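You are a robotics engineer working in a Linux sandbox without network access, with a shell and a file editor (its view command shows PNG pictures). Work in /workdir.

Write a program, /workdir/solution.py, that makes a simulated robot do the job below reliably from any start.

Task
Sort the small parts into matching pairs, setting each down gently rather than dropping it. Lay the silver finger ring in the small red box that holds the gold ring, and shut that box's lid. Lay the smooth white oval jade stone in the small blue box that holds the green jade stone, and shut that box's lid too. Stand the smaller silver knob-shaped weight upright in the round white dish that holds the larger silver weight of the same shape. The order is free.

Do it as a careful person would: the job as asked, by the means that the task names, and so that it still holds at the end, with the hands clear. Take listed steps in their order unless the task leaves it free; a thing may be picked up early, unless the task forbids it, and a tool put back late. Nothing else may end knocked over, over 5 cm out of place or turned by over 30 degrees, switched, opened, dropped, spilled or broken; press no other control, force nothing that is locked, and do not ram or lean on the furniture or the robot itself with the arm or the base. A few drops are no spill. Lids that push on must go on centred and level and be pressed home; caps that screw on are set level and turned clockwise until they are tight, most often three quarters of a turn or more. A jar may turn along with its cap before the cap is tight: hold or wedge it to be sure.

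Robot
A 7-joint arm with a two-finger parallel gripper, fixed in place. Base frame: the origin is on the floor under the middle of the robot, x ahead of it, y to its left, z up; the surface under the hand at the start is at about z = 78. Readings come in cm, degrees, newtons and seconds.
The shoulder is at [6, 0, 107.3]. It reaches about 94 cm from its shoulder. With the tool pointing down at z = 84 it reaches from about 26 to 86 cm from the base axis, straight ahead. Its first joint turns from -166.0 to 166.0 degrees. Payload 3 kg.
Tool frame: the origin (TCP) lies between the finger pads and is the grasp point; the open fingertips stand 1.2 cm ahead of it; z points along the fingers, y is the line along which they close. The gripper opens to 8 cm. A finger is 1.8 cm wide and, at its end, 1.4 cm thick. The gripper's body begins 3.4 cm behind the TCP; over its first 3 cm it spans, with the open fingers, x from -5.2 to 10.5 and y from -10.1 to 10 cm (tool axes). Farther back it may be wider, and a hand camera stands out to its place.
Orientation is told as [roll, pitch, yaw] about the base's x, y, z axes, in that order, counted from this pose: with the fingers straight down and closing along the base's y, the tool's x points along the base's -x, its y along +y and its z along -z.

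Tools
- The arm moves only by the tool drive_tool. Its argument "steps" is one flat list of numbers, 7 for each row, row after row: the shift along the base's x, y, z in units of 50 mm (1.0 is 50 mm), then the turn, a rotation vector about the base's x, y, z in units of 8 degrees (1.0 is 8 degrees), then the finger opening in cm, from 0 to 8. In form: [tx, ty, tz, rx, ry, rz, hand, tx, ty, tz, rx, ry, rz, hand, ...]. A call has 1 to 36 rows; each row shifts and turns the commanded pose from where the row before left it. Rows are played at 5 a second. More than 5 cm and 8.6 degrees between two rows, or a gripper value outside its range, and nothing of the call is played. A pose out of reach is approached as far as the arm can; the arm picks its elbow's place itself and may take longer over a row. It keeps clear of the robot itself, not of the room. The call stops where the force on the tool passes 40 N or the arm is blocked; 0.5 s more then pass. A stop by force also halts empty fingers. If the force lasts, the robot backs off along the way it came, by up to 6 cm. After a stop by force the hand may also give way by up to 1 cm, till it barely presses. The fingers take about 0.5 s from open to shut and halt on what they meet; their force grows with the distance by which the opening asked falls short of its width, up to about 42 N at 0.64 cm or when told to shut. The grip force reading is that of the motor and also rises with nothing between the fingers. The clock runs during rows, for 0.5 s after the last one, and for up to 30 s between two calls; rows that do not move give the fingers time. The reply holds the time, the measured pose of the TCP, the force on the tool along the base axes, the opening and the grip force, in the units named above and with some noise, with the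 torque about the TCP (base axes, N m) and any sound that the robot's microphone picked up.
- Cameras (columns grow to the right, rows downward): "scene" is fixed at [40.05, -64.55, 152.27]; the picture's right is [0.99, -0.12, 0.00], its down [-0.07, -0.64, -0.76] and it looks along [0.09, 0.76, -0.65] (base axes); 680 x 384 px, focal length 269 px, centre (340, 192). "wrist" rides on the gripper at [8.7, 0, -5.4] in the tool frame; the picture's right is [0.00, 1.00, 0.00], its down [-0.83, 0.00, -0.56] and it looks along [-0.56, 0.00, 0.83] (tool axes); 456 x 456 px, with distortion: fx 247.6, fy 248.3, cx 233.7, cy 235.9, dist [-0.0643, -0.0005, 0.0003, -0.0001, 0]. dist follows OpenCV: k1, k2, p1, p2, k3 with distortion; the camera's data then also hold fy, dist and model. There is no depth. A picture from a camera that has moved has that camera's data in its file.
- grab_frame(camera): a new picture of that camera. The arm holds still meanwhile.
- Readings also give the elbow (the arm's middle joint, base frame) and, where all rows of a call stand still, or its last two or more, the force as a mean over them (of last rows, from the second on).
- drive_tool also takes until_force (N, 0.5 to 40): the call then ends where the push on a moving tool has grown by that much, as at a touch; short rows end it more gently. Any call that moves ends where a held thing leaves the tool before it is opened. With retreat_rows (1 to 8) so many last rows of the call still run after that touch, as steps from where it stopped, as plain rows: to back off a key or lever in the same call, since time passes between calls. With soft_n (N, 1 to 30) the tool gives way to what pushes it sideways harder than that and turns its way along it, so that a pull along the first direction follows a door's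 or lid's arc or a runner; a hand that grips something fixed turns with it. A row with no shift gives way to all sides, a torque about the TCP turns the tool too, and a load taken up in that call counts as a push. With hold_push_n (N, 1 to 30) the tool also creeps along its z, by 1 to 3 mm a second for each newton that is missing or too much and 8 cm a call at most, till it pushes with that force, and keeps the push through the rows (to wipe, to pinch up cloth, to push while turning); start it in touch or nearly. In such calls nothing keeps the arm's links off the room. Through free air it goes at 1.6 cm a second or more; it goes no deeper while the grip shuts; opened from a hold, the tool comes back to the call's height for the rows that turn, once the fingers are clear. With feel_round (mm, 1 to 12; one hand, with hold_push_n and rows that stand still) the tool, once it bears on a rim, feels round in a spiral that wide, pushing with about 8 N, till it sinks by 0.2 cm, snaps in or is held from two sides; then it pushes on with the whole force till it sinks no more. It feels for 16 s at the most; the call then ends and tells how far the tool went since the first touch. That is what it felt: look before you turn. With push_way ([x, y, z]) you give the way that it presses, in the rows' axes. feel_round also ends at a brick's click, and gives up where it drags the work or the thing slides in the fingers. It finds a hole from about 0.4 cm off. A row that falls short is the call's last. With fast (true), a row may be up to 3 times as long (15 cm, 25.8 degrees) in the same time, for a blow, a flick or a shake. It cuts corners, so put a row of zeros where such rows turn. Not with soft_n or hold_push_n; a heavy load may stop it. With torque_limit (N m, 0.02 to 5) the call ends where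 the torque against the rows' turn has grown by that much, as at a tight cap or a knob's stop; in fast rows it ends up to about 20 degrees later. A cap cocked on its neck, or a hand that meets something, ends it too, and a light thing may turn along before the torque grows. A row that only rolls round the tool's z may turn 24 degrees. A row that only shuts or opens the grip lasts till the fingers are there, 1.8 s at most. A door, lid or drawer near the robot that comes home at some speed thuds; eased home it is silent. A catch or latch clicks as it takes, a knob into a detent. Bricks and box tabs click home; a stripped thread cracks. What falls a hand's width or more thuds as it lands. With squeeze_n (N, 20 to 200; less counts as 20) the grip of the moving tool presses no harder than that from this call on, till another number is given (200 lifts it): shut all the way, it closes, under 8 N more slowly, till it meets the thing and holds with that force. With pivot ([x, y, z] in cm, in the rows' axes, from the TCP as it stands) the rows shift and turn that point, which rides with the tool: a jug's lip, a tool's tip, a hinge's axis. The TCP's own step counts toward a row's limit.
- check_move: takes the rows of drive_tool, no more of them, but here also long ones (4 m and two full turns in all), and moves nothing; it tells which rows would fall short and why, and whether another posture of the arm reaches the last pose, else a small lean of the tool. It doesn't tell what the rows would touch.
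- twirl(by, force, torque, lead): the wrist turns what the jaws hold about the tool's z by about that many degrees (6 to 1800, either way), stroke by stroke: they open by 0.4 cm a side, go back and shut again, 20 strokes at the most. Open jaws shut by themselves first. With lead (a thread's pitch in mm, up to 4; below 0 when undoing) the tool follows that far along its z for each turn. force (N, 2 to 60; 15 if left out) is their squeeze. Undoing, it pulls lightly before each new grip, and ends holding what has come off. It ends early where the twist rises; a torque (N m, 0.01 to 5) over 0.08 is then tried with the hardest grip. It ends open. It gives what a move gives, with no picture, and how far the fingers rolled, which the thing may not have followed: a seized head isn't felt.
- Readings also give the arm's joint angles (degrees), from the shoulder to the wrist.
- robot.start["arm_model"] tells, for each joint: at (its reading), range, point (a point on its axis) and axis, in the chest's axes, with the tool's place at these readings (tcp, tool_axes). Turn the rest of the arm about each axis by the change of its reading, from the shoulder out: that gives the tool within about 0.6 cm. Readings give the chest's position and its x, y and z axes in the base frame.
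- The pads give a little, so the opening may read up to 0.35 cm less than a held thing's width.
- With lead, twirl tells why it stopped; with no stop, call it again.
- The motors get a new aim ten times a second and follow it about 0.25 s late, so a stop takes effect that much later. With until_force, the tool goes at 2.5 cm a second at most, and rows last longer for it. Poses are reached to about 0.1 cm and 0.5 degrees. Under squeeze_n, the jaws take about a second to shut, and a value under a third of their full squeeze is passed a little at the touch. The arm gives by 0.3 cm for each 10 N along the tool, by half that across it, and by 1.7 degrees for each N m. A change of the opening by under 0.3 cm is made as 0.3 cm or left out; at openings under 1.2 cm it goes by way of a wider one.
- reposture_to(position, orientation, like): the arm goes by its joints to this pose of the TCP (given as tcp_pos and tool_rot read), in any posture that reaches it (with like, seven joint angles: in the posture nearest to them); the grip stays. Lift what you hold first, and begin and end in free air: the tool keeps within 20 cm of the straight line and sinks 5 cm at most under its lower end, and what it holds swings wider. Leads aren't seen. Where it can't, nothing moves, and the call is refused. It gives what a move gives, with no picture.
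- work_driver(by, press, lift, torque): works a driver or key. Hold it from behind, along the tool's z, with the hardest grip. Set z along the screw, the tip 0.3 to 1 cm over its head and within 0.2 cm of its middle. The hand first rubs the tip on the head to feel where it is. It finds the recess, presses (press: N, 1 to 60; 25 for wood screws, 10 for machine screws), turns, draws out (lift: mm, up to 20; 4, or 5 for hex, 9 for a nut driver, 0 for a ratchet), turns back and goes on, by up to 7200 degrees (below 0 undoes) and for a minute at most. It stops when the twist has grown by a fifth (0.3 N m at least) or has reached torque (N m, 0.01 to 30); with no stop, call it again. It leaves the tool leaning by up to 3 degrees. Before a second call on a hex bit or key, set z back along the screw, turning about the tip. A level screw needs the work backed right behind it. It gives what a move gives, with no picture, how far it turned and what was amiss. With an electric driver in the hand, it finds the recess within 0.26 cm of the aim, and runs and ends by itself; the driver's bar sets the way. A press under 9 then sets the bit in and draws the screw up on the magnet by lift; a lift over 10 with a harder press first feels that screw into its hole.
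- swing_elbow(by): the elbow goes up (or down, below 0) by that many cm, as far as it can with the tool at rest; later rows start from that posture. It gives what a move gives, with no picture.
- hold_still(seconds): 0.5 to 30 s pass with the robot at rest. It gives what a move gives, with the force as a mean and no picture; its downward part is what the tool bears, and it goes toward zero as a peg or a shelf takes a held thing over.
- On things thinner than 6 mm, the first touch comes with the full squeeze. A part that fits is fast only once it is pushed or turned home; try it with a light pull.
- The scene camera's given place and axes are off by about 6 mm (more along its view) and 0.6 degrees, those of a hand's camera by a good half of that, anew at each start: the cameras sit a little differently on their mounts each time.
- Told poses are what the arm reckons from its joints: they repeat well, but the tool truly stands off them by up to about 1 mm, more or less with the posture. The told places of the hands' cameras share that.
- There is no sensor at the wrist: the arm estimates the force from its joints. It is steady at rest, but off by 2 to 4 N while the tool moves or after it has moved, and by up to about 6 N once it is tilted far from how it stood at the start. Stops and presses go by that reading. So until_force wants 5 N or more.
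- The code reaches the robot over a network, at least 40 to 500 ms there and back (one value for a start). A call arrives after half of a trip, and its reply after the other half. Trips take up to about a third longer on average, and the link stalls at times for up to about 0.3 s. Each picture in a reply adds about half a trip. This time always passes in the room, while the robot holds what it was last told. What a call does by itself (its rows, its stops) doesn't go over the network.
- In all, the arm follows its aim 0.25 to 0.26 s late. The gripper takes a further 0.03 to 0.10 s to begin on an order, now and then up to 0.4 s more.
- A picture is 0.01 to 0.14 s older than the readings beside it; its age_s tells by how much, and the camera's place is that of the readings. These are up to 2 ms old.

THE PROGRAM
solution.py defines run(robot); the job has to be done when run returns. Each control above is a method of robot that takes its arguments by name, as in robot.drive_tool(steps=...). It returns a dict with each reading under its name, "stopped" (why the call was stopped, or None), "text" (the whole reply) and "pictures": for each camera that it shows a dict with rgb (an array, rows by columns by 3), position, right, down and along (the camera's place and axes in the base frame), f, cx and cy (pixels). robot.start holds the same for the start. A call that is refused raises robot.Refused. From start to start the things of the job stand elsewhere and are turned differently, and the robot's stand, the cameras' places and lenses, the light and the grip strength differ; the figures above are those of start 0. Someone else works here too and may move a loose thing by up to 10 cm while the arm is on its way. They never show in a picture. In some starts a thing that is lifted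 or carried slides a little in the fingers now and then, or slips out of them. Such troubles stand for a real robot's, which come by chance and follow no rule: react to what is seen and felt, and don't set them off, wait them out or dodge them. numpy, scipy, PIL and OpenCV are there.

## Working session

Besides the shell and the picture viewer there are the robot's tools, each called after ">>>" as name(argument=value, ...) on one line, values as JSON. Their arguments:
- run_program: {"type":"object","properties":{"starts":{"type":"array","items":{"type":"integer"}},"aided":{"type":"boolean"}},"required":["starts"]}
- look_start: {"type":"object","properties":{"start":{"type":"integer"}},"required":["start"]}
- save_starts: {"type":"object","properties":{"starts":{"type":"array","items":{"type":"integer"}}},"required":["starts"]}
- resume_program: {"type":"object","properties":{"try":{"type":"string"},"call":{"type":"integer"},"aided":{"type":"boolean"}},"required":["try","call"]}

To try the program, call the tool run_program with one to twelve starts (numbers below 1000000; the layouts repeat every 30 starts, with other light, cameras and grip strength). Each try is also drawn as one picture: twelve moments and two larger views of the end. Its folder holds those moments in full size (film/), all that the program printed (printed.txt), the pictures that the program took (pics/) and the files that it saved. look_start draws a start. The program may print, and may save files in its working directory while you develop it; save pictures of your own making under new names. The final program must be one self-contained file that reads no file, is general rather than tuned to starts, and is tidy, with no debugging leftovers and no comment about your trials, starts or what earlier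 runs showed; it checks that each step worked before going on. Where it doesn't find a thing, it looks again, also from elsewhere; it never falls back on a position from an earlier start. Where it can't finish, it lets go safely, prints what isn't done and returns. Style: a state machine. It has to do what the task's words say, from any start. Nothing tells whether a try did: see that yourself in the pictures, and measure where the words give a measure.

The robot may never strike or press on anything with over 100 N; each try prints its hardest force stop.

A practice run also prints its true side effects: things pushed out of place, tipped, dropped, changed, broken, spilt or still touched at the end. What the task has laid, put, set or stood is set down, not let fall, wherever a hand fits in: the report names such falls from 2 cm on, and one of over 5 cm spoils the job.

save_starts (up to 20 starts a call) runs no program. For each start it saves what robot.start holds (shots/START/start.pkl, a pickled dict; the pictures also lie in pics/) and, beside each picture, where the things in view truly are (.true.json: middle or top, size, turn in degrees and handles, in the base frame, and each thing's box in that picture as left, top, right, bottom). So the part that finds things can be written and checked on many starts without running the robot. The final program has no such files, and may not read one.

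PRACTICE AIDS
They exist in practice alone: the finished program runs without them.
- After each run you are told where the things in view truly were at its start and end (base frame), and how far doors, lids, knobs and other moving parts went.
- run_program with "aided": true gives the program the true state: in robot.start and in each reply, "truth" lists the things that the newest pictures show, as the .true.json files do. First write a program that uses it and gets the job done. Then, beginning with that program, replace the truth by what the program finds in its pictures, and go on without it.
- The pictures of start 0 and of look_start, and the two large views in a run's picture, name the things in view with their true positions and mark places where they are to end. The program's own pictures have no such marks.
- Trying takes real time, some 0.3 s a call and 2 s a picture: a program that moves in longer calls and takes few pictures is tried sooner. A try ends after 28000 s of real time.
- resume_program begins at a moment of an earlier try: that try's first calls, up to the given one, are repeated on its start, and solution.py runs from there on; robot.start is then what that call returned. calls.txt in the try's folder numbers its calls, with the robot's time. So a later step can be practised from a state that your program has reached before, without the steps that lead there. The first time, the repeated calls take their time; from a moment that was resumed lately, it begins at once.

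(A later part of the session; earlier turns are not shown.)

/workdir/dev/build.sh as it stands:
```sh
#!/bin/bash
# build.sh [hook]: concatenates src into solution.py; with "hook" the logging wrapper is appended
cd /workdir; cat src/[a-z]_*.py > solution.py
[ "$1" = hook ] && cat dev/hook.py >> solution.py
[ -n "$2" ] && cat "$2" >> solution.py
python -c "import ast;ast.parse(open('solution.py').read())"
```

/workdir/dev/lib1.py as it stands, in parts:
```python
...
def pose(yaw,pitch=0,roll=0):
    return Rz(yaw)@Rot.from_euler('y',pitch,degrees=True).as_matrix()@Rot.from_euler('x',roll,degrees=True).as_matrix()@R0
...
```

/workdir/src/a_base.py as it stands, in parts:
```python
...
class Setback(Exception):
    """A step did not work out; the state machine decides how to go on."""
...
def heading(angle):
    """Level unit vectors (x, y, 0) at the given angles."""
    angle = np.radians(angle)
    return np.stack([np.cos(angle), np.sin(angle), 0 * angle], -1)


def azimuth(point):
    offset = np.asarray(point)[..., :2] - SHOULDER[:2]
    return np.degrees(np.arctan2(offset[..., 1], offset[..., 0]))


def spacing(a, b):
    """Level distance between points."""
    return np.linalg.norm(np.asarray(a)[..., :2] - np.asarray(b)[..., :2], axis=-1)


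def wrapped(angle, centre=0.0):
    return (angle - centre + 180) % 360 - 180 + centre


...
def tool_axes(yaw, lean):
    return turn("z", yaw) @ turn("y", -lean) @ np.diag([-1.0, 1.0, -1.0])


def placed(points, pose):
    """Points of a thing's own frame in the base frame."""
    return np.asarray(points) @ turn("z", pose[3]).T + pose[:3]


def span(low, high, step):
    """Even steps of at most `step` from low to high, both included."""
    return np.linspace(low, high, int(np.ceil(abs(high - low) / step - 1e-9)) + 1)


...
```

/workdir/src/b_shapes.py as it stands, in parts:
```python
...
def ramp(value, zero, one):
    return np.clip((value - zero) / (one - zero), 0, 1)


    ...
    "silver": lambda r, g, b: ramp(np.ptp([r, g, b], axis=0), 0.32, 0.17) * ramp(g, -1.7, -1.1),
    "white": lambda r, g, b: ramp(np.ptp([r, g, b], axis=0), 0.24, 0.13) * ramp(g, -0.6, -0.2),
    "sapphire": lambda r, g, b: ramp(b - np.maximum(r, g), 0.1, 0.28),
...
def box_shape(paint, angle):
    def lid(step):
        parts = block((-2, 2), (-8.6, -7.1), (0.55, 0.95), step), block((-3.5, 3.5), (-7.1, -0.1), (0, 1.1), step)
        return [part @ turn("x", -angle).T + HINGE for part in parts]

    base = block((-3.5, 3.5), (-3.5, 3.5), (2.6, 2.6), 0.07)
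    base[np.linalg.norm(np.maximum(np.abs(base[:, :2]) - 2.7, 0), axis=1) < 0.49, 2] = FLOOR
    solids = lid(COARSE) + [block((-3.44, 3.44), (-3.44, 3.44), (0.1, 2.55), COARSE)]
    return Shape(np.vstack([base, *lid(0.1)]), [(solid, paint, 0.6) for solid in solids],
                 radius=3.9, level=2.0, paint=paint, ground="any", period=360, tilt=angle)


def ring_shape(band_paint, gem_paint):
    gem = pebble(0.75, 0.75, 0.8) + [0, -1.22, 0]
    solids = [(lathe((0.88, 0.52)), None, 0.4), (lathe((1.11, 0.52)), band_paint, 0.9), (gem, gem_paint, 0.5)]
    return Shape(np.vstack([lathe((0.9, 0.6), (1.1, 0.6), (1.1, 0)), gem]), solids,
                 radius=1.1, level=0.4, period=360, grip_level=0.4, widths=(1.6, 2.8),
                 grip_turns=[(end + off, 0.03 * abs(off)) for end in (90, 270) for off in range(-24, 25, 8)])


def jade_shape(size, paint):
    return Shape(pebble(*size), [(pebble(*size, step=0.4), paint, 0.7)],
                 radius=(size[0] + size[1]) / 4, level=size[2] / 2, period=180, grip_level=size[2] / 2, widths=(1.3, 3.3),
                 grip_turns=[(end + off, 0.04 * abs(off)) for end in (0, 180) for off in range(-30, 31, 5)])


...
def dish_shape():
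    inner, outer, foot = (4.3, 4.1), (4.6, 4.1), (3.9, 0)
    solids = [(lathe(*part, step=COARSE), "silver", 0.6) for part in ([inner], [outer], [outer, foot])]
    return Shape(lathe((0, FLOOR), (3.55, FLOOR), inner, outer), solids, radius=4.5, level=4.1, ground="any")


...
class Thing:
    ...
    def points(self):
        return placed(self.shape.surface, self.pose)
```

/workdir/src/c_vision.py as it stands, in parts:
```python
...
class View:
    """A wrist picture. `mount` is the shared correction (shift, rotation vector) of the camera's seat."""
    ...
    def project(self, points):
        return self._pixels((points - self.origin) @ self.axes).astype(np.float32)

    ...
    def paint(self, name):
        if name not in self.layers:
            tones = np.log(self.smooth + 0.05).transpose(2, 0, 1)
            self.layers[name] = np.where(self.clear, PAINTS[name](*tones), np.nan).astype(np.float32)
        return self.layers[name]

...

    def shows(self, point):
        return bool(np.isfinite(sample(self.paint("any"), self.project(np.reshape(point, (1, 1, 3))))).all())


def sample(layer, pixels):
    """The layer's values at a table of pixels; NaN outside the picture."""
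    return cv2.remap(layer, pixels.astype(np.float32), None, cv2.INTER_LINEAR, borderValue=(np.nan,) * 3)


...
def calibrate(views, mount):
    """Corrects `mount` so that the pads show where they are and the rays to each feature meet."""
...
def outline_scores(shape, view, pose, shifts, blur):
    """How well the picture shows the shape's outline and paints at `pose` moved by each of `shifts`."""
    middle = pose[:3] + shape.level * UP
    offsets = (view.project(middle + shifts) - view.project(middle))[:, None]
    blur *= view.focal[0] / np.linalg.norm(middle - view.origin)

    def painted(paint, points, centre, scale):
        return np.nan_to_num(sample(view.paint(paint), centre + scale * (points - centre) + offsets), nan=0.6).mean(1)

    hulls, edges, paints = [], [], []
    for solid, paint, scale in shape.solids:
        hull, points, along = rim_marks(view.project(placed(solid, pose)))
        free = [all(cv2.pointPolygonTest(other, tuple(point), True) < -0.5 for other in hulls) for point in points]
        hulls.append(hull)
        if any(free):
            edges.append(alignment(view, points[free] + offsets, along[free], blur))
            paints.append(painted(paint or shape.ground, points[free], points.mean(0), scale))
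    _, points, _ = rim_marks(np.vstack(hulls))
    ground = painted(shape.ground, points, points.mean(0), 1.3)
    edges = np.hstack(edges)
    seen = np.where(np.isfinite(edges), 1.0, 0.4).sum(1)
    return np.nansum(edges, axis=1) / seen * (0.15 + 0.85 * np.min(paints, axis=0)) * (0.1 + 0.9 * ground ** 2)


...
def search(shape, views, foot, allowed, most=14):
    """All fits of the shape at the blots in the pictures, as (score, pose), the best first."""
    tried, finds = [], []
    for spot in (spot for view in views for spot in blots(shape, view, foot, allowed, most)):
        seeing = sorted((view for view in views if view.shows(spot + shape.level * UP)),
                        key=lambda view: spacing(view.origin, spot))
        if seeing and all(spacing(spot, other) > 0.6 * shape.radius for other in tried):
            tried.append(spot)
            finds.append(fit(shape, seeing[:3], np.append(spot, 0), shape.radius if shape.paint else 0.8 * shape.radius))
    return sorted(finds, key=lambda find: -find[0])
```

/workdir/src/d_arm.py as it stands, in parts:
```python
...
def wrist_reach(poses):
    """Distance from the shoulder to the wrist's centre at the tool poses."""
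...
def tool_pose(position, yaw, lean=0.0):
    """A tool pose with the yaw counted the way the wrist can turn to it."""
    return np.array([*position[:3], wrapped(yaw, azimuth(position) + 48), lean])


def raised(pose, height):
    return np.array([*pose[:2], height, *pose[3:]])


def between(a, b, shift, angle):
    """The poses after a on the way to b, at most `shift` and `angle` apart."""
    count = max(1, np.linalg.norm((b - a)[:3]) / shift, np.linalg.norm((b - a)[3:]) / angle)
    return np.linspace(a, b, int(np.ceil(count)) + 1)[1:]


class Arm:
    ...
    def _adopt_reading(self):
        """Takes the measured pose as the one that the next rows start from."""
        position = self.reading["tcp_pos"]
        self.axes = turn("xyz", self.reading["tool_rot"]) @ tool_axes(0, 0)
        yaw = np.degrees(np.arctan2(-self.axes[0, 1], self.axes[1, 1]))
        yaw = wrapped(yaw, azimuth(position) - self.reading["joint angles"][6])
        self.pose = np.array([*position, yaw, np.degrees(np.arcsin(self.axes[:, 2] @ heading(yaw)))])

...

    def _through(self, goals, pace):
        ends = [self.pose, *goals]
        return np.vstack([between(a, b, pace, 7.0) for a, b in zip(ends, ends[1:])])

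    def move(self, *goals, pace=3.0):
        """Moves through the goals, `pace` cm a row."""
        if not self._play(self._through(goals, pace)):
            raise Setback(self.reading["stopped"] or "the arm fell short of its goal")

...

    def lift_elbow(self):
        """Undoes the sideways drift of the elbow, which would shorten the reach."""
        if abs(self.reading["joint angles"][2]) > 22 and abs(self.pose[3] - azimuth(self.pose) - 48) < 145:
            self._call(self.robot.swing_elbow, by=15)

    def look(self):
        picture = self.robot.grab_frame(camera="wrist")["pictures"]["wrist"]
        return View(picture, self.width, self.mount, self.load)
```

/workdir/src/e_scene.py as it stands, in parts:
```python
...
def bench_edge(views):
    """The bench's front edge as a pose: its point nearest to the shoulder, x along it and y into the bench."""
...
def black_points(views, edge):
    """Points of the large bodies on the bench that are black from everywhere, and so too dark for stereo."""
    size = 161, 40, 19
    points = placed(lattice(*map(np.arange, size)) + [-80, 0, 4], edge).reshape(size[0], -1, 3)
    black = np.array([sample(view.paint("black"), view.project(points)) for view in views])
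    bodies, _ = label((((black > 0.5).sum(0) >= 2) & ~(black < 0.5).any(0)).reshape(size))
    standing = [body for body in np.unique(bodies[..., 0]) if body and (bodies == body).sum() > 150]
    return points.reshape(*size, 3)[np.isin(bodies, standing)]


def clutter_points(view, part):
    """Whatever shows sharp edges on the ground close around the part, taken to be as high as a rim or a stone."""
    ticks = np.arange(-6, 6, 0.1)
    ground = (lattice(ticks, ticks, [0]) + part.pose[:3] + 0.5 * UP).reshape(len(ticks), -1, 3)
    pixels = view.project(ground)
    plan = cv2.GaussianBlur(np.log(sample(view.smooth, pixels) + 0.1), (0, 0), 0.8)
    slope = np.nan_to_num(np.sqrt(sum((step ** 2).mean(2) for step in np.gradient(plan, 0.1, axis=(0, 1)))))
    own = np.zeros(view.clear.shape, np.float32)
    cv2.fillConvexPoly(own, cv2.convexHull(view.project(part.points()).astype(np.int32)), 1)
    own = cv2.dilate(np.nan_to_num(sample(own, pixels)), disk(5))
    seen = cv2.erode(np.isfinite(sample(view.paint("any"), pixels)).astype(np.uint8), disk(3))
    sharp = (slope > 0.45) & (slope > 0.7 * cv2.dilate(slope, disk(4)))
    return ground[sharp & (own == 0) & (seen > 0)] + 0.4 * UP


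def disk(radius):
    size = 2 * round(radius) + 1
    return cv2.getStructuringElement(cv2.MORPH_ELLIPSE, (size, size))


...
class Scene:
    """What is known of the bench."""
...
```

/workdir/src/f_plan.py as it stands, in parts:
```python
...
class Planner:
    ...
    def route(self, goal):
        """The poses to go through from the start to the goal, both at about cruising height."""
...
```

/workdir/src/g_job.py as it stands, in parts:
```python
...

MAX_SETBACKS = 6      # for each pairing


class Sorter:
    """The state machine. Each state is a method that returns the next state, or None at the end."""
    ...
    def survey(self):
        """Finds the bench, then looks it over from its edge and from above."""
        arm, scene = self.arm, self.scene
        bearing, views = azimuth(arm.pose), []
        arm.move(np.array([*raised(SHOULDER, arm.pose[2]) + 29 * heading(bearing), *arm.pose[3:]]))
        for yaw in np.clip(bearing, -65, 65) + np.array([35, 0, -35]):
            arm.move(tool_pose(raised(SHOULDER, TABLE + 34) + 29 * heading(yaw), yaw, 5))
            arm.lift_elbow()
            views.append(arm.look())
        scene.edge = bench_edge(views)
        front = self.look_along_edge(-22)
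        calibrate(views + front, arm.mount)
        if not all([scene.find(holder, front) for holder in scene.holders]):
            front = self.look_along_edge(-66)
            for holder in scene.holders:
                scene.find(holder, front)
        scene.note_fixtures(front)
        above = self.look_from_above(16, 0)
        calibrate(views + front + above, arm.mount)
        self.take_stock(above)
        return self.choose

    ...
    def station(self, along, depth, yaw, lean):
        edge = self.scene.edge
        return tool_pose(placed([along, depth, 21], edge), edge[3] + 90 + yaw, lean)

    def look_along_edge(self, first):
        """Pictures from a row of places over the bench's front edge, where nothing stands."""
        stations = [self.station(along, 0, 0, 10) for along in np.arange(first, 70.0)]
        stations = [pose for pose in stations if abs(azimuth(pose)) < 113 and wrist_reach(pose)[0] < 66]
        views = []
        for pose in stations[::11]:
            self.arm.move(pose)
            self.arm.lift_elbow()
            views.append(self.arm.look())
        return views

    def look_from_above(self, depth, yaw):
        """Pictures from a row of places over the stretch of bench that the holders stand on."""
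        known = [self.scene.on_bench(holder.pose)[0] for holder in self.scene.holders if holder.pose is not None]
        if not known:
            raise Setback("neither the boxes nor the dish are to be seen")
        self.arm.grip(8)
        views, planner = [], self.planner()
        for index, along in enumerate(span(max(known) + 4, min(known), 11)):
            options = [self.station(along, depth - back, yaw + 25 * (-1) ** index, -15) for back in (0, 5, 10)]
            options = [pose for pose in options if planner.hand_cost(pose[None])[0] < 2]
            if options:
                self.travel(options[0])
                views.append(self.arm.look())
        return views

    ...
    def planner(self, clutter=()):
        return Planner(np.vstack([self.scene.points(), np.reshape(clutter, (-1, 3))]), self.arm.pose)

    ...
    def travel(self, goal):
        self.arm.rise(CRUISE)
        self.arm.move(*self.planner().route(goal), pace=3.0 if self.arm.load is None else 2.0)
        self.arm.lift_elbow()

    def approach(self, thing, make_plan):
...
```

View /workdir/dev/v1.png

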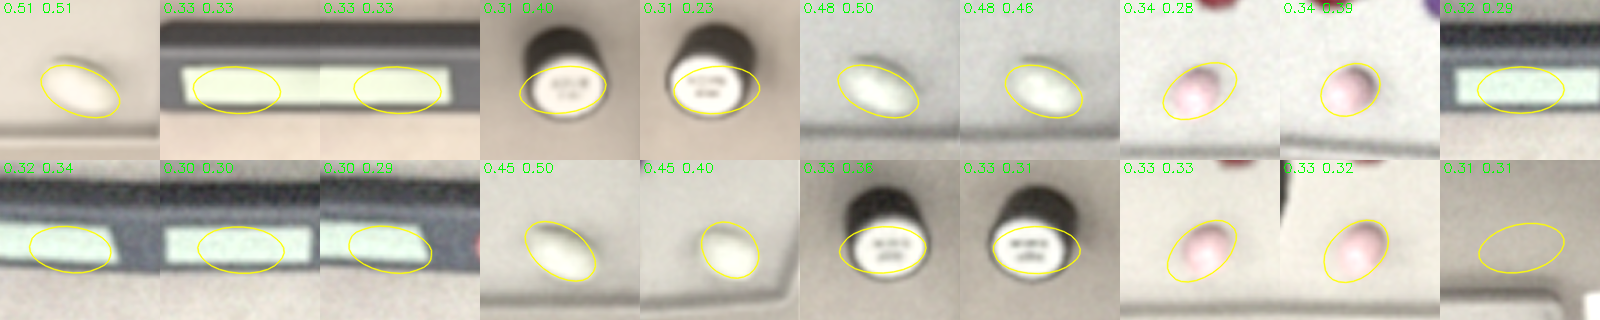

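```bash
cd /workdir; python - <<'E'
s=open('src/b_shapes.py').read()
s=s.replace('''ramp(np.ptp([r, g, b], axis=0), 0.24, 0.13) * ramp(g, -0.6, -0.2)''','''ramp(np.ptp([r, g, b], axis=0), 0.24, 0.13) * ramp(r - g, 0.08, 0.02) * ramp(g, -0.6, -0.2)''')
s=s.replace("period=360, tilt=angle)","period=360, least=0.22, tilt=angle)").replace("radius=1.1, level=0.4, period=360,","radius=1.1, level=0.4, period=360, least=0.18,")
s=s.replace("period=180, grip_level","period=180, least=0.28, grip_level").replace("radius=4.5, level=4.1,","radius=4.5, level=4.1, least=0.32,")
open('src/b_shapes.py','w').write(s)
s=open('src/c_vision.py').read()
s=s.replace("points.mean(0), 1.3)","points.mean(0), 1.35)").replace("(0.1 + 0.9 * ground ** 2)","(0.1 + 0.9 * ramp(ground, 0.4, 0.9))")
old=s[s.index('    def shows('):s.index('def sample(')]
s=s.replace(old,'''    def shows(self, point, radius=0.0):
        """Whether the level disc round the point is in the picture and clear of the hand."""
        marks = point + radius * np.vstack([np.zeros(3), heading(np.arange(0, 360, 45))])
        return bool(np.isfinite(sample(self.paint("any"), self.project(marks[None]))).all())


''')
s=s.replace("if view.shows(spot + shape.level * UP)),","if view.shows(spot + shape.level * UP, min(shape.radius, 1.5))),")
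open('src/c_vision.py','w').write(s)
s=open('src/e_scene.py').read()
s=s.replace("part.pose[:3] + 0.5 * UP)","part.pose[:3] + 0.3 * UP)").replace("+ 0.4 * UP","+ 0.6 * UP")
s=s.replace('''    standing = [body for body in np.unique(bodies[..., 0]) if body and (bodies == body).sum() > 150]
    return points.reshape(*size, 3)[np.isin(bodies, standing)]
''','''    solid = np.isin(bodies, [body for body in np.unique(bodies[..., 0]) if body and (bodies == body).sum() > 150])
    core = cv2.erode(solid.any(2).astype(np.uint8), disk(4)) > 0
    solid[core] = True
    return points.reshape(*size, 3)[solid]
''')
open('src/e_scene.py','w').write(s)
E
cat > dev/hook.py <<'E'


# ---- development hook: logging only
import pickle as _pickle, time as _time, traceback as _tb
_L = dict(views=[], lines=[], truth={}, state='', finds=[], extra=[])
_NAMES = {'red box': 'red', 'blue box': 'blue', 'white dish': 'dish', 'silver ring': 'ring', 'small weight': 'weight',
          'white jade': 'jade', 'green jade': 'green', 'gold ring': 'gold', 'large weight': 'big'}


def _r(x, n=2):
    return np.round(np.array(x, float), n).tolist()


def _say(*a):
    _L['lines'].append(' '.join(str(x) for x in a))


def _truth(reply):
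    T, o = reply.get('truth') or [], _L['truth']
    rings = []
    for t in T:
        n = t['name']
        if 'centre' not in t:
            continue
        c = np.array(t['centre'], float); y = t.get('yaw', 0); f = t.get('foot_top_z', [0])[0]
        if n == 'ring':
            rings.append(np.array([*(c + 0.25 * heading(y + 90))[:2], f, y]))
        if n == 'jade stone':
            o['jade' if t['size'][0] > 3.1 else 'green'] = np.array([*c[:2], f, y])
        if n == 'test weight':
            o['weight' if max(t['size']) < 3.5 else 'big'] = np.array([*c[:2], f, 0])
        if n == 'desiccant dish':
            o['dish'] = np.array([*c[:2], f, 0])
        if n == 'stone box':
            for col in ('red', 'blue'):
                if any(l['name'] == col + ' box lid' and spacing(l['pivot'], c) < 3.9 for l in T):
                    o[col] = np.array([*c[:2], f, y])
    for p in rings:
        gold = 'red' in o and spacing(p, placed([-1.15, 0.05, 0], o['red'])) < 0.9 and p[2] < 78.6
        o['gold' if gold or ('red' not in o and p[2] > 78.3) else 'ring'] = p


def _install():
    call, look, accept, init = Arm._call, Arm.look, Scene._accept, Sorter.__init__

    def _call(self, control, **kw):
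        call(self, control, **kw)
        r = self.reading
        _truth(r)
        _L['n'] = _L.get('n', 0) + 1
        _say(f"   #{_L['n']} t{r['t']:.0f}", getattr(control, '__name__', '?')[:5], len(kw.get('steps', [])) // 7, kw.get('until_force', ''), _r(r['tcp_pos']), _r(r['tool_rot'], 1),
             'F', _r(r['contact_force'], 1), 'w', r['gripper_width'], r['gripper_force'], 'q3', r['joint angles'][2], 'q7', r['joint angles'][6],
             r['stopped'] or '', [l for l in r['text'].split('\n') if 'heard' in l] or '')

    def _look(self):
        r = self.robot.grab_frame(camera='wrist')
        _truth(r)
        _L['n'] = _L.get('n', 0) + 1
        p = r['pictures']['wrist']
        _L['views'].append(dict(state=_L['state'], pic=p, width=self.width, load=self.load, truth=dict(_L['truth']), raw=r.get('truth'), pose=self.pose.copy(), mount=self.mount))
        _say(f"   #{_L['n']} look", len(_L['views']) - 1)
        return View(p, self.width, self.mount, self.load)

    def _accept(self, thing, finds):
        ok = accept(self, thing, finds)
        tp = _L['truth'].get(_NAMES[thing.name])
        top = sorted(finds, key=lambda f: -f[0])
        others = [f for f in top[1:] if spacing(f[1], top[0][1]) > 1.5 or f[2].tilt != top[0][2].tilt]
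        err = ''
        if top and tp is not None:
            e = top[0][1] - tp
            e[3] = (e[3] + top[0][2].period / 2) % top[0][2].period - top[0][2].period / 2 if top[0][2].period else 0
            err = _r(e)
        _say('  find', thing.name, 'OK' if ok else 'NO', *([round(float(top[0][0] * top[0][2].least), 2), 'tilt', top[0][2].tilt, _r(top[0][1])] if top else []),
             'next', round(float(others[0][0] * others[0][2].least), 2) if others else '-', 'err', err)
        return ok

    def _init(self, robot):
        _truth(robot.start)
        init(self, robot)
        _L['sorter'] = self

    Arm._call, Arm.look, Scene._accept, Sorter.__init__ = _call, _look, _accept, _init

    def wrap(name):
        f = getattr(Sorter, name)

        @functools.wraps(f)
        def g(self):
            _L['state'] = name
            _say('==', name, self.job.part.name if self.job else '', 'cpu', round(_time.process_time() - _L['t0']))
            try:
                return f(self)
            except Setback as e:
                _say('!! SETBACK', name, e)
                raise
        setattr(Sorter, name, g)

    for name in [n for n in 'survey choose seek pick place verify shut recover put_back finish review'.split() if hasattr(Sorter, n)]:
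        wrap(name)

    approach = Sorter.approach

    def _approach(self, thing, make_plan):
        def logged():
            plan = make_plan()
            _say('  plan', round(float(plan.cost), 2), None if plan.pose is None else _r(plan.pose), plan.opening)
            return plan
        return approach(self, thing, logged)
    Sorter.approach = _approach


def run(robot):
    _L['t0'] = _time.process_time()
    _install()
    try:
        Sorter(robot).run()
    except Exception:
        _say(_tb.format_exc())
        print(_tb.format_exc()[-600:])
    s = _L.pop('sorter')
    open('log.txt', 'w').write('\n'.join(_L['lines']))
    _pickle.dump(dict(views=_L['views'], edge=s.scene.edge, fixtures=s.scene.fixtures.astype(np.float32)), open('log.pkl', 'wb'))
E
python dev/t5.py | grep -v -e red -e blue -e dish; dev/build.sh hook
```

```text
1 [0.12 0.21 0.45] [-0.1   0.09  0.12] all [0.11 0.2  0.45] [-0.16  0.1   0.08] 0.7
  ring 42 4.5 | 0.33*[ 0.09 -0.07  0.    2.81] 0.33*[ 0.09 -0.08  0.    2.81] 0.18[ 0. 22.] 0.13[-11.  17.] | true 0.33
  weight 53 1.2 | 0.29*[ 0.03 -0.05  0.    0.  ] 0.29*[ 0.02 -0.03  0.    0.  ] 0.28[15. 22.] 0.23[17. -0.] | true 0.25
  jade 41 1.2 | 0.51*[   0.29    0.11    0.   -179.88] 0.48[ 8. 17.] 0.37[22. 18.] 0.32[ 8. 17.] | true 0.37
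14 [ 0.03  0.03 -0.08] [0.17 0.13 0.16] all [ 0.04  0.05 -0.08] [0.29 0.14 0.18] 0.7
  ring 54 5.4 | 0.33*[-0.06 -0.18  0.    6.25] 0.12[-11.  17.] 0.09[ 0. 22.] 0.08[21.  1.] | true 0.33
  weight 66 1.4 | 0.34*[ 0.08 -0.06  0.    0.  ] 0.17[15. 21.] 0.17[15. 21.] 0.15[ 8. 16.] | true 0.34
  jade 50 1.5 | 0.48*[ 0.22 -0.22  0.    2.94] 0.40[21. 18.] 0.36[22. 18.] 0.30[-18.  15.] | true 0.48
17 [0.29 0.02 0.12] [-0.02 -0.05  0.41] all [0.29 0.02 0.12] [-0.01 -0.07  0.4 ] 0.5
  ring 45 3.9 | 0.18[24. 18.] 0.15[ 0. 22.] 0.13[-11.  17.] 0.12[ 9. 17.] | true 0.08
  weight 52 1.0 | 0.42*[0.   0.04 0.   0.  ] 0.35[-4. 20.] 0.28[14. 22.] 0.23[17. -0.] | true 0.42
  jade 45 1.1 | 0.47*[   0.03    0.23    0.   -180.81] 0.47[ 8. 17.] 0.37[23. 18.] 0.36[ 8. 17.] | true 0.47
```

>>> run_program(starts=[3], aided=true)

```text
start 3: the program ran to its end; ended at 12 s after 9 calls; force stops 0; side effects: none; picture: runs/011_start3/film.png
truly, at the start (base frame, cm): ring middle [60.8, -13.7, 78.4], turned -149.0 degrees; stone box middle [46.4, -3.4, 79.3], turned 4.0 degrees; red box lid middle [46.0, 1.9, 84.5], turned to 105.0 degrees (shut 0.0, open 105.0); jade stone middle [76.3, -25.4, 78.9], turned 58.0 degrees; stone box middle [54.0, -42.0, 79.3], turned -90.0 degrees; blue box lid middle [59.3, -42.0, 84.5], turned to 105.0 degrees (shut 0.0, open 105.0); test weight middle [57.1, -34.5, 79.6], turned 158.0 degrees; gel dish top [54.0, -60.0, 78.4], turned -90.0 degrees; test weight middle [54.0, -58.5, 80.4], turned -90.0 degrees; desiccant dish middle [54.0, -60.0, 80.0], turned -90.0 degrees
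truly, at the end (base frame, cm): ring middle [60.8, -13.7, 78.4], turned -149.0 degrees; stone box middle [46.4, -3.4, 79.3], turned 4.0 degrees; red box lid middle [46.0, 1.9, 84.5], turned to 105.0 degrees (shut 0.0, open 105.0); jade stone middle [76.3, -25.4, 78.9], turned 58.0 degrees; stone box middle [54.0, -42.0, 79.3], turned -90.0 degrees; blue box lid middle [59.3, -42.0, 84.5], turned to 105.0 degrees (shut 0.0, open 105.0); test weight middle [57.1, -34.5, 79.6], turned 158.0 degrees; gel dish top [54.0, -60.0, 78.4], turned -90.0 degrees
truly, parts that move: red box lid turns from 0 (shut) to 105 (open) degrees: 105 at the start, 105 to 105 on the way, 105 at the end; blue box lid turns from 0 (shut) to 105 (open) degrees: 105 at the start, 105 to 105 on the way, 105 at the end; zoom knob turns from 0 (shut) to 180 (open) degrees: 0 at the start, 0 to 0 on the way, 0 at the end
survey: the arm fell short of its goal
Not done: the white jade is not in the blue box.
Not done: the blue box is not shut.
Not done: the silver ring is not in the red box.
Not done: the red box is not shut.
Not done: the small weight is not in the white dish.
```

```bash
cd /workdir; cat runs/011_start3/log.txt; tail -5 runs/011_start3/calls.txt | cut -c1-300
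```

```text
== survey  cpu 0
   #1 t2 call 9  [12.8, -28.25, 105.64] [-0.2, 0.0, 0.0] F [-1.1, 0.8, 2.4] w 7.99 0.0 q3 -0.2 q7 -76.4  
   #2 t5 call 8  [31.11, -14.53, 111.99] [-0.1, -4.7, -29.9] F [-1.0, -1.0, 0.8] w 7.99 0.0 q3 27.5 q7 -25.8  
   #3 t6 call 0  [31.1, -14.54, 112.08] [0.0, -4.8, -29.8] F [0.0, -2.3, 2.5] w 7.99 0.1 q3 21.2 q7 -19.5  
   #4 look 0
   #5 t8 call 6  [18.26, -26.31, 112.06] [0.2, -5.0, -64.9] F [1.1, -0.4, 0.9] w 7.99 0.0 q3 10.6 q7 -9.7  
   #6 look 1
   #7 t10 call 6  [1.0, -28.56, 112.02] [0.2, -5.0, -100.2] F [0.3, -0.9, 0.8] w 7.99 0.0 q3 0.5 q7 -0.3  
   #8 look 2
   #9 t12 call 22  [12.35, -14.07, 108.3] [-0.1, -6.5, -71.2] F [-0.8, -0.4, 1.6] w 7.99 0.1 q3 12.8 q7 -13.4  
!! SETBACK survey the arm fell short of its goal
== finish  cpu 05 7.6 s drive_tool
6 7.7 s grab_frame
7 9.5 s drive_tool
8 9.6 s grab_frame
9 11.9 s drive_tool
```

```bash
cd /workdir; python - <<'E'
s=open('src/g_job.py').read()
old=s[s.index('        bearing, views = azimuth'):s.index('        calibrate(views + front, arm.mount)')]
new='''        bearing, views = azimuth(arm.pose), []
        arm.move(np.array([*raised(SHOULDER, arm.pose[2]) + NEAR_BASE * heading(bearing), *arm.pose[3:]]))
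        for offset in (-35, 0, 35):
            self.swing_to(np.clip(bearing, -65, 65) + offset)
            views.append(arm.look())
        scene.edge = bench_edge(views)
        self.swing_to(azimuth(self.edge_stations(-22)[0]))
        front = self.look_from(self.edge_stations(-22))
'''
s=s.replace(old,new).replace("front = self.look_along_edge(-66)","front = self.look_from(self.edge_stations(-66)[::-1])")
old=s[s.index('    def look_along_edge'):s.index('    def look_from_above')]
new='''    def swing_to(self, bearing):
        """Goes round the robot's own base, where the room is sure to be free."""
        self.arm.move(*[tool_pose(raised(SHOULDER, TABLE + 34) + NEAR_BASE * heading(yaw), yaw, 5)
                        for yaw in span(azimuth(self.arm.pose), bearing, 21)])
        self.arm.lift_elbow()

    def edge_stations(self, first):
        """A row of places over the bench's front edge, where nothing stands."""
        stations = [self.station(along, 0, 0, 10) for along in np.arange(first, 70.0)]
        return [pose for pose in stations if abs(azimuth(pose)) < 113 and wrist_reach(pose)[0] < 66][::11]

    def look_from(self, stations):
        views = []
        for pose in stations:
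            self.arm.move(pose)
            self.arm.lift_elbow()
            views.append(self.arm.look())
        return views

'''
s=s.replace(old,new).replace("MAX_SETBACKS = 6      # for each pairing\n","MAX_SETBACKS = 6      # for each pairing\nNEAR_BASE = 29        # the tool's distance from the shoulder while the bench is not yet known\n")
open('src/g_job.py','w').write(s)
s=open('src/c_vision.py').read()
s=s.replace("(0.1 + 0.9 * ramp(ground, 0.4, 0.9))","(0.1 + 0.9 * ground ** 2)")
open('src/c_vision.py','w').write(s)
E
dev/build.sh hook
```

```text
(no output)
```

>>> run_program(starts=[3], aided=true)

```text
start 3: the program ran to its end; ended at 17 s after 11 calls; force stops 0; side effects: none; picture: runs/012_start3/film.png
truly, at the start (base frame, cm): ring middle [60.8, -13.7, 78.4], turned -149.0 degrees; stone box middle [46.4, -3.4, 79.3], turned 4.0 degrees; red box lid middle [46.0, 1.9, 84.5], turned to 105.0 degrees (shut 0.0, open 105.0); jade stone middle [76.3, -25.4, 78.9], turned 58.0 degrees; stone box middle [54.0, -42.0, 79.3], turned -90.0 degrees; blue box lid middle [59.3, -42.0, 84.5], turned to 105.0 degrees (shut 0.0, open 105.0); test weight middle [57.1, -34.5, 79.6], turned 158.0 degrees; gel dish top [54.0, -60.0, 78.4], turned -90.0 degrees; test weight middle [54.0, -58.5, 80.4], turned -90.0 degrees; desiccant dish middle [54.0, -60.0, 80.0], turned -90.0 degrees
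truly, at the end (base frame, cm): ring middle [60.8, -13.7, 78.4], turned -149.0 degrees; stone box middle [46.4, -3.4, 79.3], turned 4.0 degrees; red box lid middle [46.0, 1.9, 84.5], turned to 105.0 degrees (shut 0.0, open 105.0); jade stone middle [76.3, -25.4, 78.9], turned 58.0 degrees; stone box middle [54.0, -42.0, 79.3], turned -90.0 degrees; blue box lid middle [59.3, -42.0, 84.5], turned to 105.0 degrees (shut 0.0, open 105.0); test weight middle [57.1, -34.5, 79.6], turned 158.0 degrees; gel dish top [54.0, -60.0, 78.4], turned -90.0 degrees; focus knob middle [63.5, 14.8, 97.7], turned to -0.8 degrees (shut -90.0, open 180.0); zoom knob middle [65.9, 9.9, 111.9], turned to 0.0 degrees (shut 0.0, open 180.0); microscope head middle [70.2, 16.1, 112.2], slid to -0.0 (shut -0.6, open 1.2); ring middle [45.2, -3.7, 78.8], turned 4.0 degrees; microscope lamp switch middle [59.4, 7.8, 81.5], turned to -12.0 degrees (shut -12.0, open 12.0)
truly, parts that move: red box lid turns from 0 (shut) to 105 (open) degrees: 105 at the start, 105 to 105 on the way, 105 at the end; blue box lid turns from 0 (shut) to 105 (open) degrees: 105 at the start, 105 to 105 on the way, 105 at the end; zoom knob turns from 0 (shut) to 180 (open) degrees: 0 at the start, 0 to 0 on the way, 0 at the end; focus knob turns from -90 (shut) to 180 (open) degrees: -0.8 at the start, -0.8 to -0.8 on the way, -0.8 at the end; microscope head slides from -6 (shut) to 12 (open) mm: -0 at the start, -0 to -0 on the way, -0 at the end; microscope lamp switch turns from -12 (shut) to 12 (open) degrees: -12 at the start, -12 to -12 on the way, -12 at the end
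survey: the arm fell short of its goal
Not done: the white jade is not in the blue box.
Not done: the blue box is not shut.
Not done: the silver ring is not in the red box.
Not done: the red box is not shut.
Not done: the small weight is not in the white dish.
```

```bash
cd /workdir; tail -7 runs/012_start3/log.txt
```

```text
   #7 t11 call 0  [31.12, -14.58, 111.99] [-0.2, -5.0, -30.2] F [0.6, 0.3, 0.6] w 7.99 0.0 q3 25.5 q7 -23.4  
   #8 look 2
   #9 t15 call 13  [30.4, 15.53, 112.05] [0.0, -5.1, 32.6] F [1.0, -1.1, 0.0] w 7.99 0.1 q3 42.4 q7 -60.6  
   #10 t16 call 0  [30.4, 15.51, 112.06] [0.2, -5.1, 32.4] F [0.9, -1.0, -0.1] w 7.99 0.0 q3 42.4 q7 -60.5  
   #11 t17 call 6  [33.41, 17.41, 108.21] [-0.1, -6.4, 23.0] F [-0.2, -1.6, 0.2] w 7.99 0.0 q3 50.9 q7 -48.0  
!! SETBACK survey the arm fell short of its goal
== finish  cpu 0
```

```bash
cd /workdir; ls runs/012_start3 runs/012_start3/*/; cat runs/012_start3/printed.txt | head -5; python - <<'E'
import pickle
for s in (1,14,12,19):
    log,T=pickle.load(open(f'/workdir/runs/009_start{s}/log.pkl','rb'))
    print(s)
    for n,p,r in log[:9]: print('  ',n,r['tcp_pos'],r['tool_rot'][2],r['joint angles'])
E
```

```text
runs/012_start3:
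calls.txt
film
film.png
log.pkl
log.txt
pics
printed.txt
solution.py

runs/012_start3/film/:
00_0s.png
01_0s.png
02_6s.png
03_6s.png
04_6s.png
05_11s.png
06_11s.png
07_17s.png
08_17s.png
09_17s.png
10_17s.png
11_17s.png

runs/012_start3/pics/:
000_scene.json
000_scene.png
000_wrist.json
000_wrist.png
004_wrist.json
004_wrist.png
006_wrist.json
006_wrist.png
010_wrist.json
010_wrist.png
survey: the arm fell short of its goal
Not done: the white jade is not in the blue box.
Not done: the blue box is not shut.
Not done: the silver ring is not in the red box.
Not done: the red box is not shut.
1
   wide [5.22, 29.08, 112.04] 91.3 [93.2, -54.1, -1.2, 157.0, -1.3, 72.2, 1.5]
   wide [22.0, 24.1, 111.98] 56.1 [71.5, -55.6, -12.1, 157.1, -10.9, 73.2, 10.8]
   wide [32.98, 10.55, 111.99] 21.1 [49.3, -58.6, -21.8, 156.3, -20.0, 76.2, 19.8]
   front [-7.14, 39.97, 98.95] 89.6 [96.7, -19.6, 12.8, 155.2, 2.1, 34.6, 17.9]
   front [3.96, 39.98, 98.97] 89.7 [92.1, -23.3, 0.9, 159.1, 0.4, 34.3, 3.0]
   front [14.98, 40.01, 98.94] 89.6 [86.9, -21.5, -10.8, 157.2, -2.3, 34.5, -11.5]
   front [25.98, 39.95, 98.98] 89.6 [82.1, -15.1, -20.2, 150.2, -0.5, 35.3, -27.1]
   front [36.95, 40.01, 98.93] 89.6 [78.7, -4.5, -27.7, 138.6, 7.1, 38.0, -44.0]
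   front [47.93, 39.99, 98.98] 89.5 [77.1, 9.7, -35.7, 122.7, 19.1, 44.3, -60.6]
14
   wide [34.98, 0.34, 112.04] 0.6 [15.1, -55.2, -11.4, 156.8, -10.4, 73.5, 10.1]
   wide [29.94, -16.37, 111.96] -34.3 [-6.9, -58.3, -21.4, 156.3, -19.8, 76.0, 19.1]
   wide [16.23, -27.16, 111.97] -69.3 [-18.4, -69.6, -36.1, 154.4, -36.2, 86.6, 36.2]
   front [34.93, 24.05, 98.98] 0.1 [85.8, -36.9, -46.2, 158.3, -44.3, 50.7, 73.7]
   front [34.92, 13.04, 98.99] 0.2 [67.6, -55.6, -46.8, 167.9, -51.7, 59.1, 62.3]
   front [34.9, 2.05, 99.06] 0.2 [48.8, -70.5, -51.7, 171.8, -56.7, 68.3, 44.2]
   front [34.95, -9.01, 99.01] 0.1 [34.9, -76.9, -59.8, 168.6, -62.2, 73.7, 25.7]
   front [34.93, -19.99, 99.0] 0.1 [29.7, -77.5, -67.7, 159.4, -66.6, 76.0, 10.9]
   front [34.98, -31.03, 99.0] 0.1 [31.5, -76.5, -74.3, 146.1, -69.1, 77.3, -1.2]
12
   wide [4.57, 28.95, 112.0] 93.0 [99.0, -54.4, -4.7, 157.2, -4.7, 72.3, 4.4]
   wide [21.47, 24.45, 111.97] 57.6 [76.6, -56.2, -15.1, 156.8, -13.6, 74.1, 13.3]
   wide [32.71, 11.16, 111.93] 22.6 [54.7, -60.2, -24.7, 156.3, -23.2, 77.4, 22.6]
   front [14.16, 42.18, 98.95] 45.0 [82.5, -16.8, -2.3, 152.4, -10.9, 37.1, 43.6]
   front [22.05, 34.43, 98.96] 45.0 [76.7, -27.6, -12.1, 161.6, -15.0, 37.1, 31.8]
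   front [29.73, 26.64, 99.0] 45.0 [66.9, -34.2, -21.5, 165.5, -20.1, 38.5, 17.7]
   front [37.54, 18.89, 98.95] 45.0 [59.8, -34.5, -33.6, 163.2, -25.1, 39.4, 3.0]
   front [45.27, 11.17, 99.01] 45.0 [58.4, -29.5, -46.9, 155.7, -25.8, 39.4, -11.8]
   front [53.05, 3.39, 99.02] 44.9 [65.7, -20.8, -63.9, 144.2, -19.1, 39.3, -28.5]
19
   wide [0.98, 28.62, 111.99] 100.1 [129.3, -58.9, -22.7, 156.2, -21.1, 76.5, 20.4]
   wide [18.23, 26.28, 112.02] 65.0 [106.9, -64.3, -31.0, 155.3, -30.0, 81.6, 29.7]
   wide [31.1, 14.49, 112.01] 30.1 [84.0, -71.4, -37.4, 153.8, -38.0, 88.9, 38.4]
   front [-6.91, 40.0, 99.0] 89.9 [137.4, -21.8, -30.4, 154.3, -23.4, 37.5, 35.8]
   front [3.95, 40.03, 99.05] 90.0 [128.4, -28.5, -38.3, 157.6, -28.7, 38.7, 23.7]
   front [15.01, 40.06, 99.02] 90.0 [123.6, -31.0, -50.1, 155.3, -33.1, 40.4, 10.4]
   front [25.99, 40.04, 99.02] 90.1 [123.4, -29.0, -62.9, 148.4, -32.5, 41.1, -4.4]
   front [37.07, 40.05, 99.0] 90.1 [133.1, -25.6, -81.8, 137.1, -28.7, 42.4, -18.9]
   front [48.01, 39.97, 99.0] 90.1 [149.7, -29.8, -103.5, 121.7, -29.7, 47.5, -27.9]
```

```bash
cd /workdir; python - <<'E'
s=open('src/d_arm.py').read()
old=s[s.index('    def lift_elbow'):s.index('    def look(')]
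new='''    def reposture(self, goal):
        """Goes to the goal by the joints, with the elbow up; for free air only."""
        like = np.array(self.reading["joint angles"])
        like[::2] = azimuth(goal), 0, 0, azimuth(goal) - goal[3]
        self._call(self.robot.reposture_to, position=goal[:3].tolist(), like=like.tolist(),
                   orientation=[0.0, -float(goal[4]), float(wrapped(goal[3]))])
        self.pose, self.axes = goal, tool_axes(*goal[3:])
        if self.reading["stopped"]:
            self._adopt_reading()
            raise Setback(self.reading["stopped"])

    def cruise(self, *goals):
        """Makes a long move in legs, undoing the sideways drift of the elbow, which would shorten the reach."""
        for goal in self._through(goals, 22, 90):
            self.move(goal, pace=3.0 if self.load is None else 2.0)
            if abs(self.reading["joint angles"][2]) > 22 and abs(goal[3] - azimuth(goal) - 48) < 145:
                self._call(self.robot.swing_elbow, by=15)

'''
s=s.replace(old,new).replace('''    def _through(self, goals, pace):''','''    def _through(self, goals, pace, angle=7.0):''').replace("between(a, b, pace, 7.0)","between(a, b, pace, angle)")
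open('src/d_arm.py','w').write(s)
s=open('src/g_job.py').read()
old=s[s.index('    def swing_to'):s.index('    def edge_stations')]
s=s.replace(old,'''    def swing_to(self, bearing):
        """Goes round the robot's own base, where the room is sure to be free."""
        for yaw in span(azimuth(self.arm.pose), bearing, 70)[1:]:
            self.arm.reposture(tool_pose(raised(SHOULDER, TABLE + 34) + NEAR_BASE * heading(yaw), yaw, 5))

''')
s=s.replace('''            self.arm.move(pose)
            self.arm.lift_elbow()
''','''            self.arm.reposture(pose)
''').replace('''        self.arm.move(*self.planner().route(goal), pace=3.0 if self.arm.load is None else 2.0)
        self.arm.lift_elbow()
''','''        self.arm.cruise(*self.planner().route(goal))
''')
open('src/g_job.py','w').write(s)
s=open('dev/hook.py').read()
s=s.replace("""[l for l in r['text'].split('\\n') if 'heard' in l] or '')""","""[l for l in r['text'].split('\\n') if l.split(':')[0] not in _KEYS] or '')""").replace("def _r(x","_KEYS = 't,tcp_pos,tool_rot,contact_force,moment,gripper_width,gripper_force,joint angles,elbow,chest position,chest axes'.split(',')\n\n\ndef _r(x")
open('dev/hook.py','w').write(s)
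E
dev/build.sh hook
```

```text
(no output)
```

>>> run_program(starts=[3], aided=true)

```text
start 3: the program ran to its end; ended at 5 s after 4 calls; force stops 0; side effects: none; picture: runs/013_start3/film.png
truly, at the start (base frame, cm): ring middle [60.8, -13.7, 78.4], turned -149.0 degrees; stone box middle [46.4, -3.4, 79.3], turned 4.0 degrees; red box lid middle [46.0, 1.9, 84.5], turned to 105.0 degrees (shut 0.0, open 105.0); jade stone middle [76.3, -25.4, 78.9], turned 58.0 degrees; stone box middle [54.0, -42.0, 79.3], turned -90.0 degrees; blue box lid middle [59.3, -42.0, 84.5], turned to 105.0 degrees (shut 0.0, open 105.0); test weight middle [57.1, -34.5, 79.6], turned 158.0 degrees; gel dish top [54.0, -60.0, 78.4], turned -90.0 degrees; test weight middle [54.0, -58.5, 80.4], turned -90.0 degrees; desiccant dish middle [54.0, -60.0, 80.0], turned -90.0 degrees
truly, at the end (base frame, cm): ring middle [60.8, -13.7, 78.4], turned -149.0 degrees; stone box middle [46.4, -3.4, 79.3], turned 4.0 degrees; red box lid middle [46.0, 1.9, 84.5], turned to 105.0 degrees (shut 0.0, open 105.0); jade stone middle [76.3, -25.4, 78.9], turned 58.0 degrees; stone box middle [54.0, -42.0, 79.3], turned -90.0 degrees; blue box lid middle [59.3, -42.0, 84.5], turned to 105.0 degrees (shut 0.0, open 105.0); test weight middle [57.1, -34.5, 79.6], turned 158.0 degrees; gel dish top [54.0, -60.0, 78.4], turned -90.0 degrees
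truly, parts that move: red box lid turns from 0 (shut) to 105 (open) degrees: 105 at the start, 105 to 105 on the way, 105 at the end; blue box lid turns from 0 (shut) to 105 (open) degrees: 105 at the start, 105 to 105 on the way, 105 at the end
survey: the robot refused: it found no way there; nothing moved
Not done: the white jade is not in the blue box.
Not done: the blue box is not shut.
Not done: the silver ring is not in the red box.
Not done: the red box is not shut.
Not done: the small weight is not in the white dish.
```

```bash
cd /workdir; cat runs/013_start3/log.txt | cut -c1-400; cat runs/013_start3/calls.txt; cat runs/010_start19/solution.py | head -50; cat runs/010_start19/printed.txt | cut -c1-250
```

```text
== survey  cpu 0
   #1 t2 call 9  [12.8, -28.25, 105.64] [-0.2, 0.0, 0.0] F [-1.1, 0.8, 2.4] w 7.99 0.0 q3 -0.2 q7 -76.4  ["joints allow a turn about the tool's z of: [250.0, -40.0]"]
   #2 t5 call 0  [0.97, -28.55, 111.97] [0.0, -5.0, -100.0] F [-0.5, -1.0, 1.7] w 7.99 0.0 q3 -1.7 q7 1.5  
   #3 look 0
!! SETBACK survey the robot refused: it found no way there; nothing moved
== finish  cpu 0
1 2.4 s drive_tool
2 5.0 s reposture_to
3 5.1 s grab_frame
import numpy as np
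from scipy.spatial.transform import Rotation as Rot
R0=np.diag([-1.,1,-1]); SH=np.array([6.,0])
def rot(yaw,lean): return Rot.from_euler('yz',[-lean,yaw],degrees=True).as_matrix()@R0
def u(a): return np.array([np.cos(np.radians(a)),np.sin(np.radians(a))])
def az(p): return np.degrees(np.arctan2(p[1],p[0]-6))
class A:
    def __init__(s,r):
        s.r=r; s.L=r.start; s.q=np.array([*s.L['tcp_pos'],0.,0.]); s.g=8.
    def go(s,xy,z,yaw,lean=0):
        yaw=az(xy)+(yaw-az(xy)+119)%360-119
        q=np.array([*xy,z,yaw,lean],float); s.q[:3]=s.L['tcp_pos']; d=q-s.q
        n=int(max(1,np.ceil(np.linalg.norm(d[:3])/3.5),np.ceil(np.hypot(d[3],d[4])/7.5))); rows=[]
        R=Rot.from_euler('xyz',s.L['tool_rot'],degrees=True).as_matrix()@R0
        for i in range(n):
            a,b=s.q+d*i/n,s.q+d*(i+1)/n
            rows.append([*((b-a)[:3]/5),*(Rot.from_matrix(rot(*b[3:])@R.T).as_rotvec(degrees=True)/8),s.g]); R=rot(*b[3:])
        for i in range(0,n,36): s.L=s.r.drive_tool(steps=[float(v) for r in rows[i:i+36] for v in r])
        s.q=q
        print('go',(s.L['tcp_pos']-q[:3]).round(2),s.L['tool_rot'],s.L['joint angles'],s.L['t'],s.L['stopped'])
    def relax(s):
        j=s.L['joint angles']
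        like=[az(s.q),j[1],0,j[3],0,j[5],az(s.q)-s.q[3]]
        try:
            s.L=s.r.reposture_to(position=s.q[:3].tolist(),orientation=[0,-s.q[4],(s.q[3]+180)%360-180],like=[float(x) for x in like])
            print('RELAX',(s.L['tcp_pos']-s.q[:3]).round(2),s.L['tool_rot'],s.L['joint angles'],s.L['t'],s.L['text'][:100].replace('\n','|'))
        except s.r.Refused as e: print('refused',e)
    def swing(s):
        try:
            s.L=s.r.swing_elbow(by=10)
            print('SWING',(s.L['tcp_pos']-s.q[:3]).round(2),s.L['tool_rot'],s.L['joint angles'],s.L['t'],s.L['text'][:150].replace('\n','|'))
        except s.r.Refused as e: print('refused',e)
def run(robot):
    a=A(robot)
    a0=az(a.q); a.go(SH+29*u(a0),a.q[2],0)
    for d in (35,0,-35):
        b=np.clip(a0,-65,65)+d; a.go(SH+29*u(b),112,b,5)
    a.swing()
    a.go((-7,40),99,90,10); a.relax()
    for k,x in enumerate(range(4,72,11)):
        a.go((x,40),99,90,10)
        if abs(a.L['joint angles'][2])>25:
            a.swing() if k%2 else a.relax()
    for p in ((60,56),(30,60),(8,45),(40,42),(8,48),(50,60)): a.go(p,93,90)
go [ 0.02 -0.05 -0.09] [0.1, 0.1, 0.1] [112.1, -49.0, -1.8, 162.3, -1.5, 66.5, 111.4] 3.3 None
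go [0.01 0.06 0.03] [0.0, -5.2, 99.9] [128.8, -58.9, -22.2, 156.4, -21.0, 76.2, 20.4] 6.7 None
go [-0.01 -0.05 -0.04] [-0.2, -4.7, 65.1] [106.9, -64.1, -30.8, 155.2, -30.1, 81.9, 29.6] 8.4 None
go [-0.04  0.14 -0.02] [0.3, -5.4, 29.7] [83.9, -71.7, -37.2, 154.3, -38.2, 88.2, 38.9] 10.8 None
SWING [-0.06  0.15  0.06] [0.1, -5.3, 29.8] [40.9, -55.1, -8.6, 157.2, -7.8, 72.4, 7.9] 12.5 t: 12.5|tcp_pos: [31.05, 14.65, 112.06]|tool_rot: [0.1, -5.3, 29.8]|contact_force: [0.5, 0.1, -0.5]|moment: [-0.01, -0.13, 0.03]|gripper_width: 8.01|g
go [ 0.07 -0.12 -0.03] [-0.1, -9.9, 90.2] [87.8, -20.8, 22.2, 155.4, 7.8, 34.9, 13.1] 17.0 None
RELAX [-0.04 -0.01  0.02] [-0.1, -9.9, 90.2] [103.7, -19.3, 5.3, 155.1, -2.6, 34.8, 20.6] 18.2 t: 18.2|tcp_pos: [-7.04, 39.99, 99.02]|tool_rot: [-0.1, -9.9, 90.2]|contact_force: [-0.2, -0.5, -0.5
go [0.1  0.03 0.  ] [0.3, -10.1, 89.7] [96.7, -23.3, -4.3, 159.0, -3.4, 34.2, 5.5] 19.7 None
go [-0.16 -0.04 -0.03] [-0.3, -9.8, 90.3] [91.4, -22.2, -15.5, 157.3, -6.5, 34.7, -8.6] 21.9 None
go [ 0.06 -0.04  0.07] [0.3, -10.1, 89.7] [89.7, -16.1, -28.2, 150.1, -4.4, 35.5, -24.5] 23.3 None
RELAX [-0.06  0.04 -0.05] [-0.2, -9.9, 89.9] [64.2, -14.2, -1.6, 150.2, 6.9, 35.3, -32.5] 24.8 t: 24.8|tcp_pos: [25.94, 40.04, 98.95]|tool_rot: [-0.2, -9.9, 89.9]|contact_force: [0.3, -0.6, 1.2]|
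go [ 0.06 -0.02  0.02] [0.4, -10.1, 89.8] [59.5, -4.0, -8.6, 138.5, 9.8, 38.3, -46.3] 26.2 None
go [-0.05 -0.04  0.06] [-0.1, -9.9, 90.4] [53.6, 7.9, -11.6, 123.1, 13.1, 43.2, -57.3] 27.6 None
go [0.04 0.05 0.01] [-0.1, -10.0, 90.0] [48.4, 22.3, -14.5, 102.6, 17.5, 51.1, -65.2] 28.9 None
go [-0.05  0.   -0.03] [0.3, -10.1, 89.9] [39.1, 40.1, -12.8, 73.9, 19.2, 63.2, -68.6] 30.3 None
go [ 0.11 -0.08 -0.06] [-0.4, -0.1, 89.8] [54.0, 53.5, -13.9, 58.5, 11.7, 68.8, -48.5] 32.9 None
go [-0.07  0.03  0.06] [0.2, 0.1, 90.3] [80.0, 26.4, -13.1, 104.1, 7.6, 50.5, -26.9] 35.4 None
go [-0.04  0.05  0.  ] [0.0, -0.3, 89.8] [91.5, -3.2, -4.1, 146.1, -0.3, 36.8, -2.0] 38.3 None
go [ 0.05  0.05 -0.02] [0.0, 0.4, 90.3] [74.7, 11.2, -23.8, 128.0, 6.3, 42.2, -43.7] 40.9 None
go [-0.16 -0.01  0.  ] [-0.1, -0.2, 89.7] [90.7, 1.2, -2.9, 140.6, 0.0, 38.0, -1.9] 43.5 None
go [ 0.05 -0.08  0.01] [0.3, 0.2, 90.4] [64.3, 45.1, -15.3, 73.4, 12.2, 63.4, -42.6] 46.7 None
```

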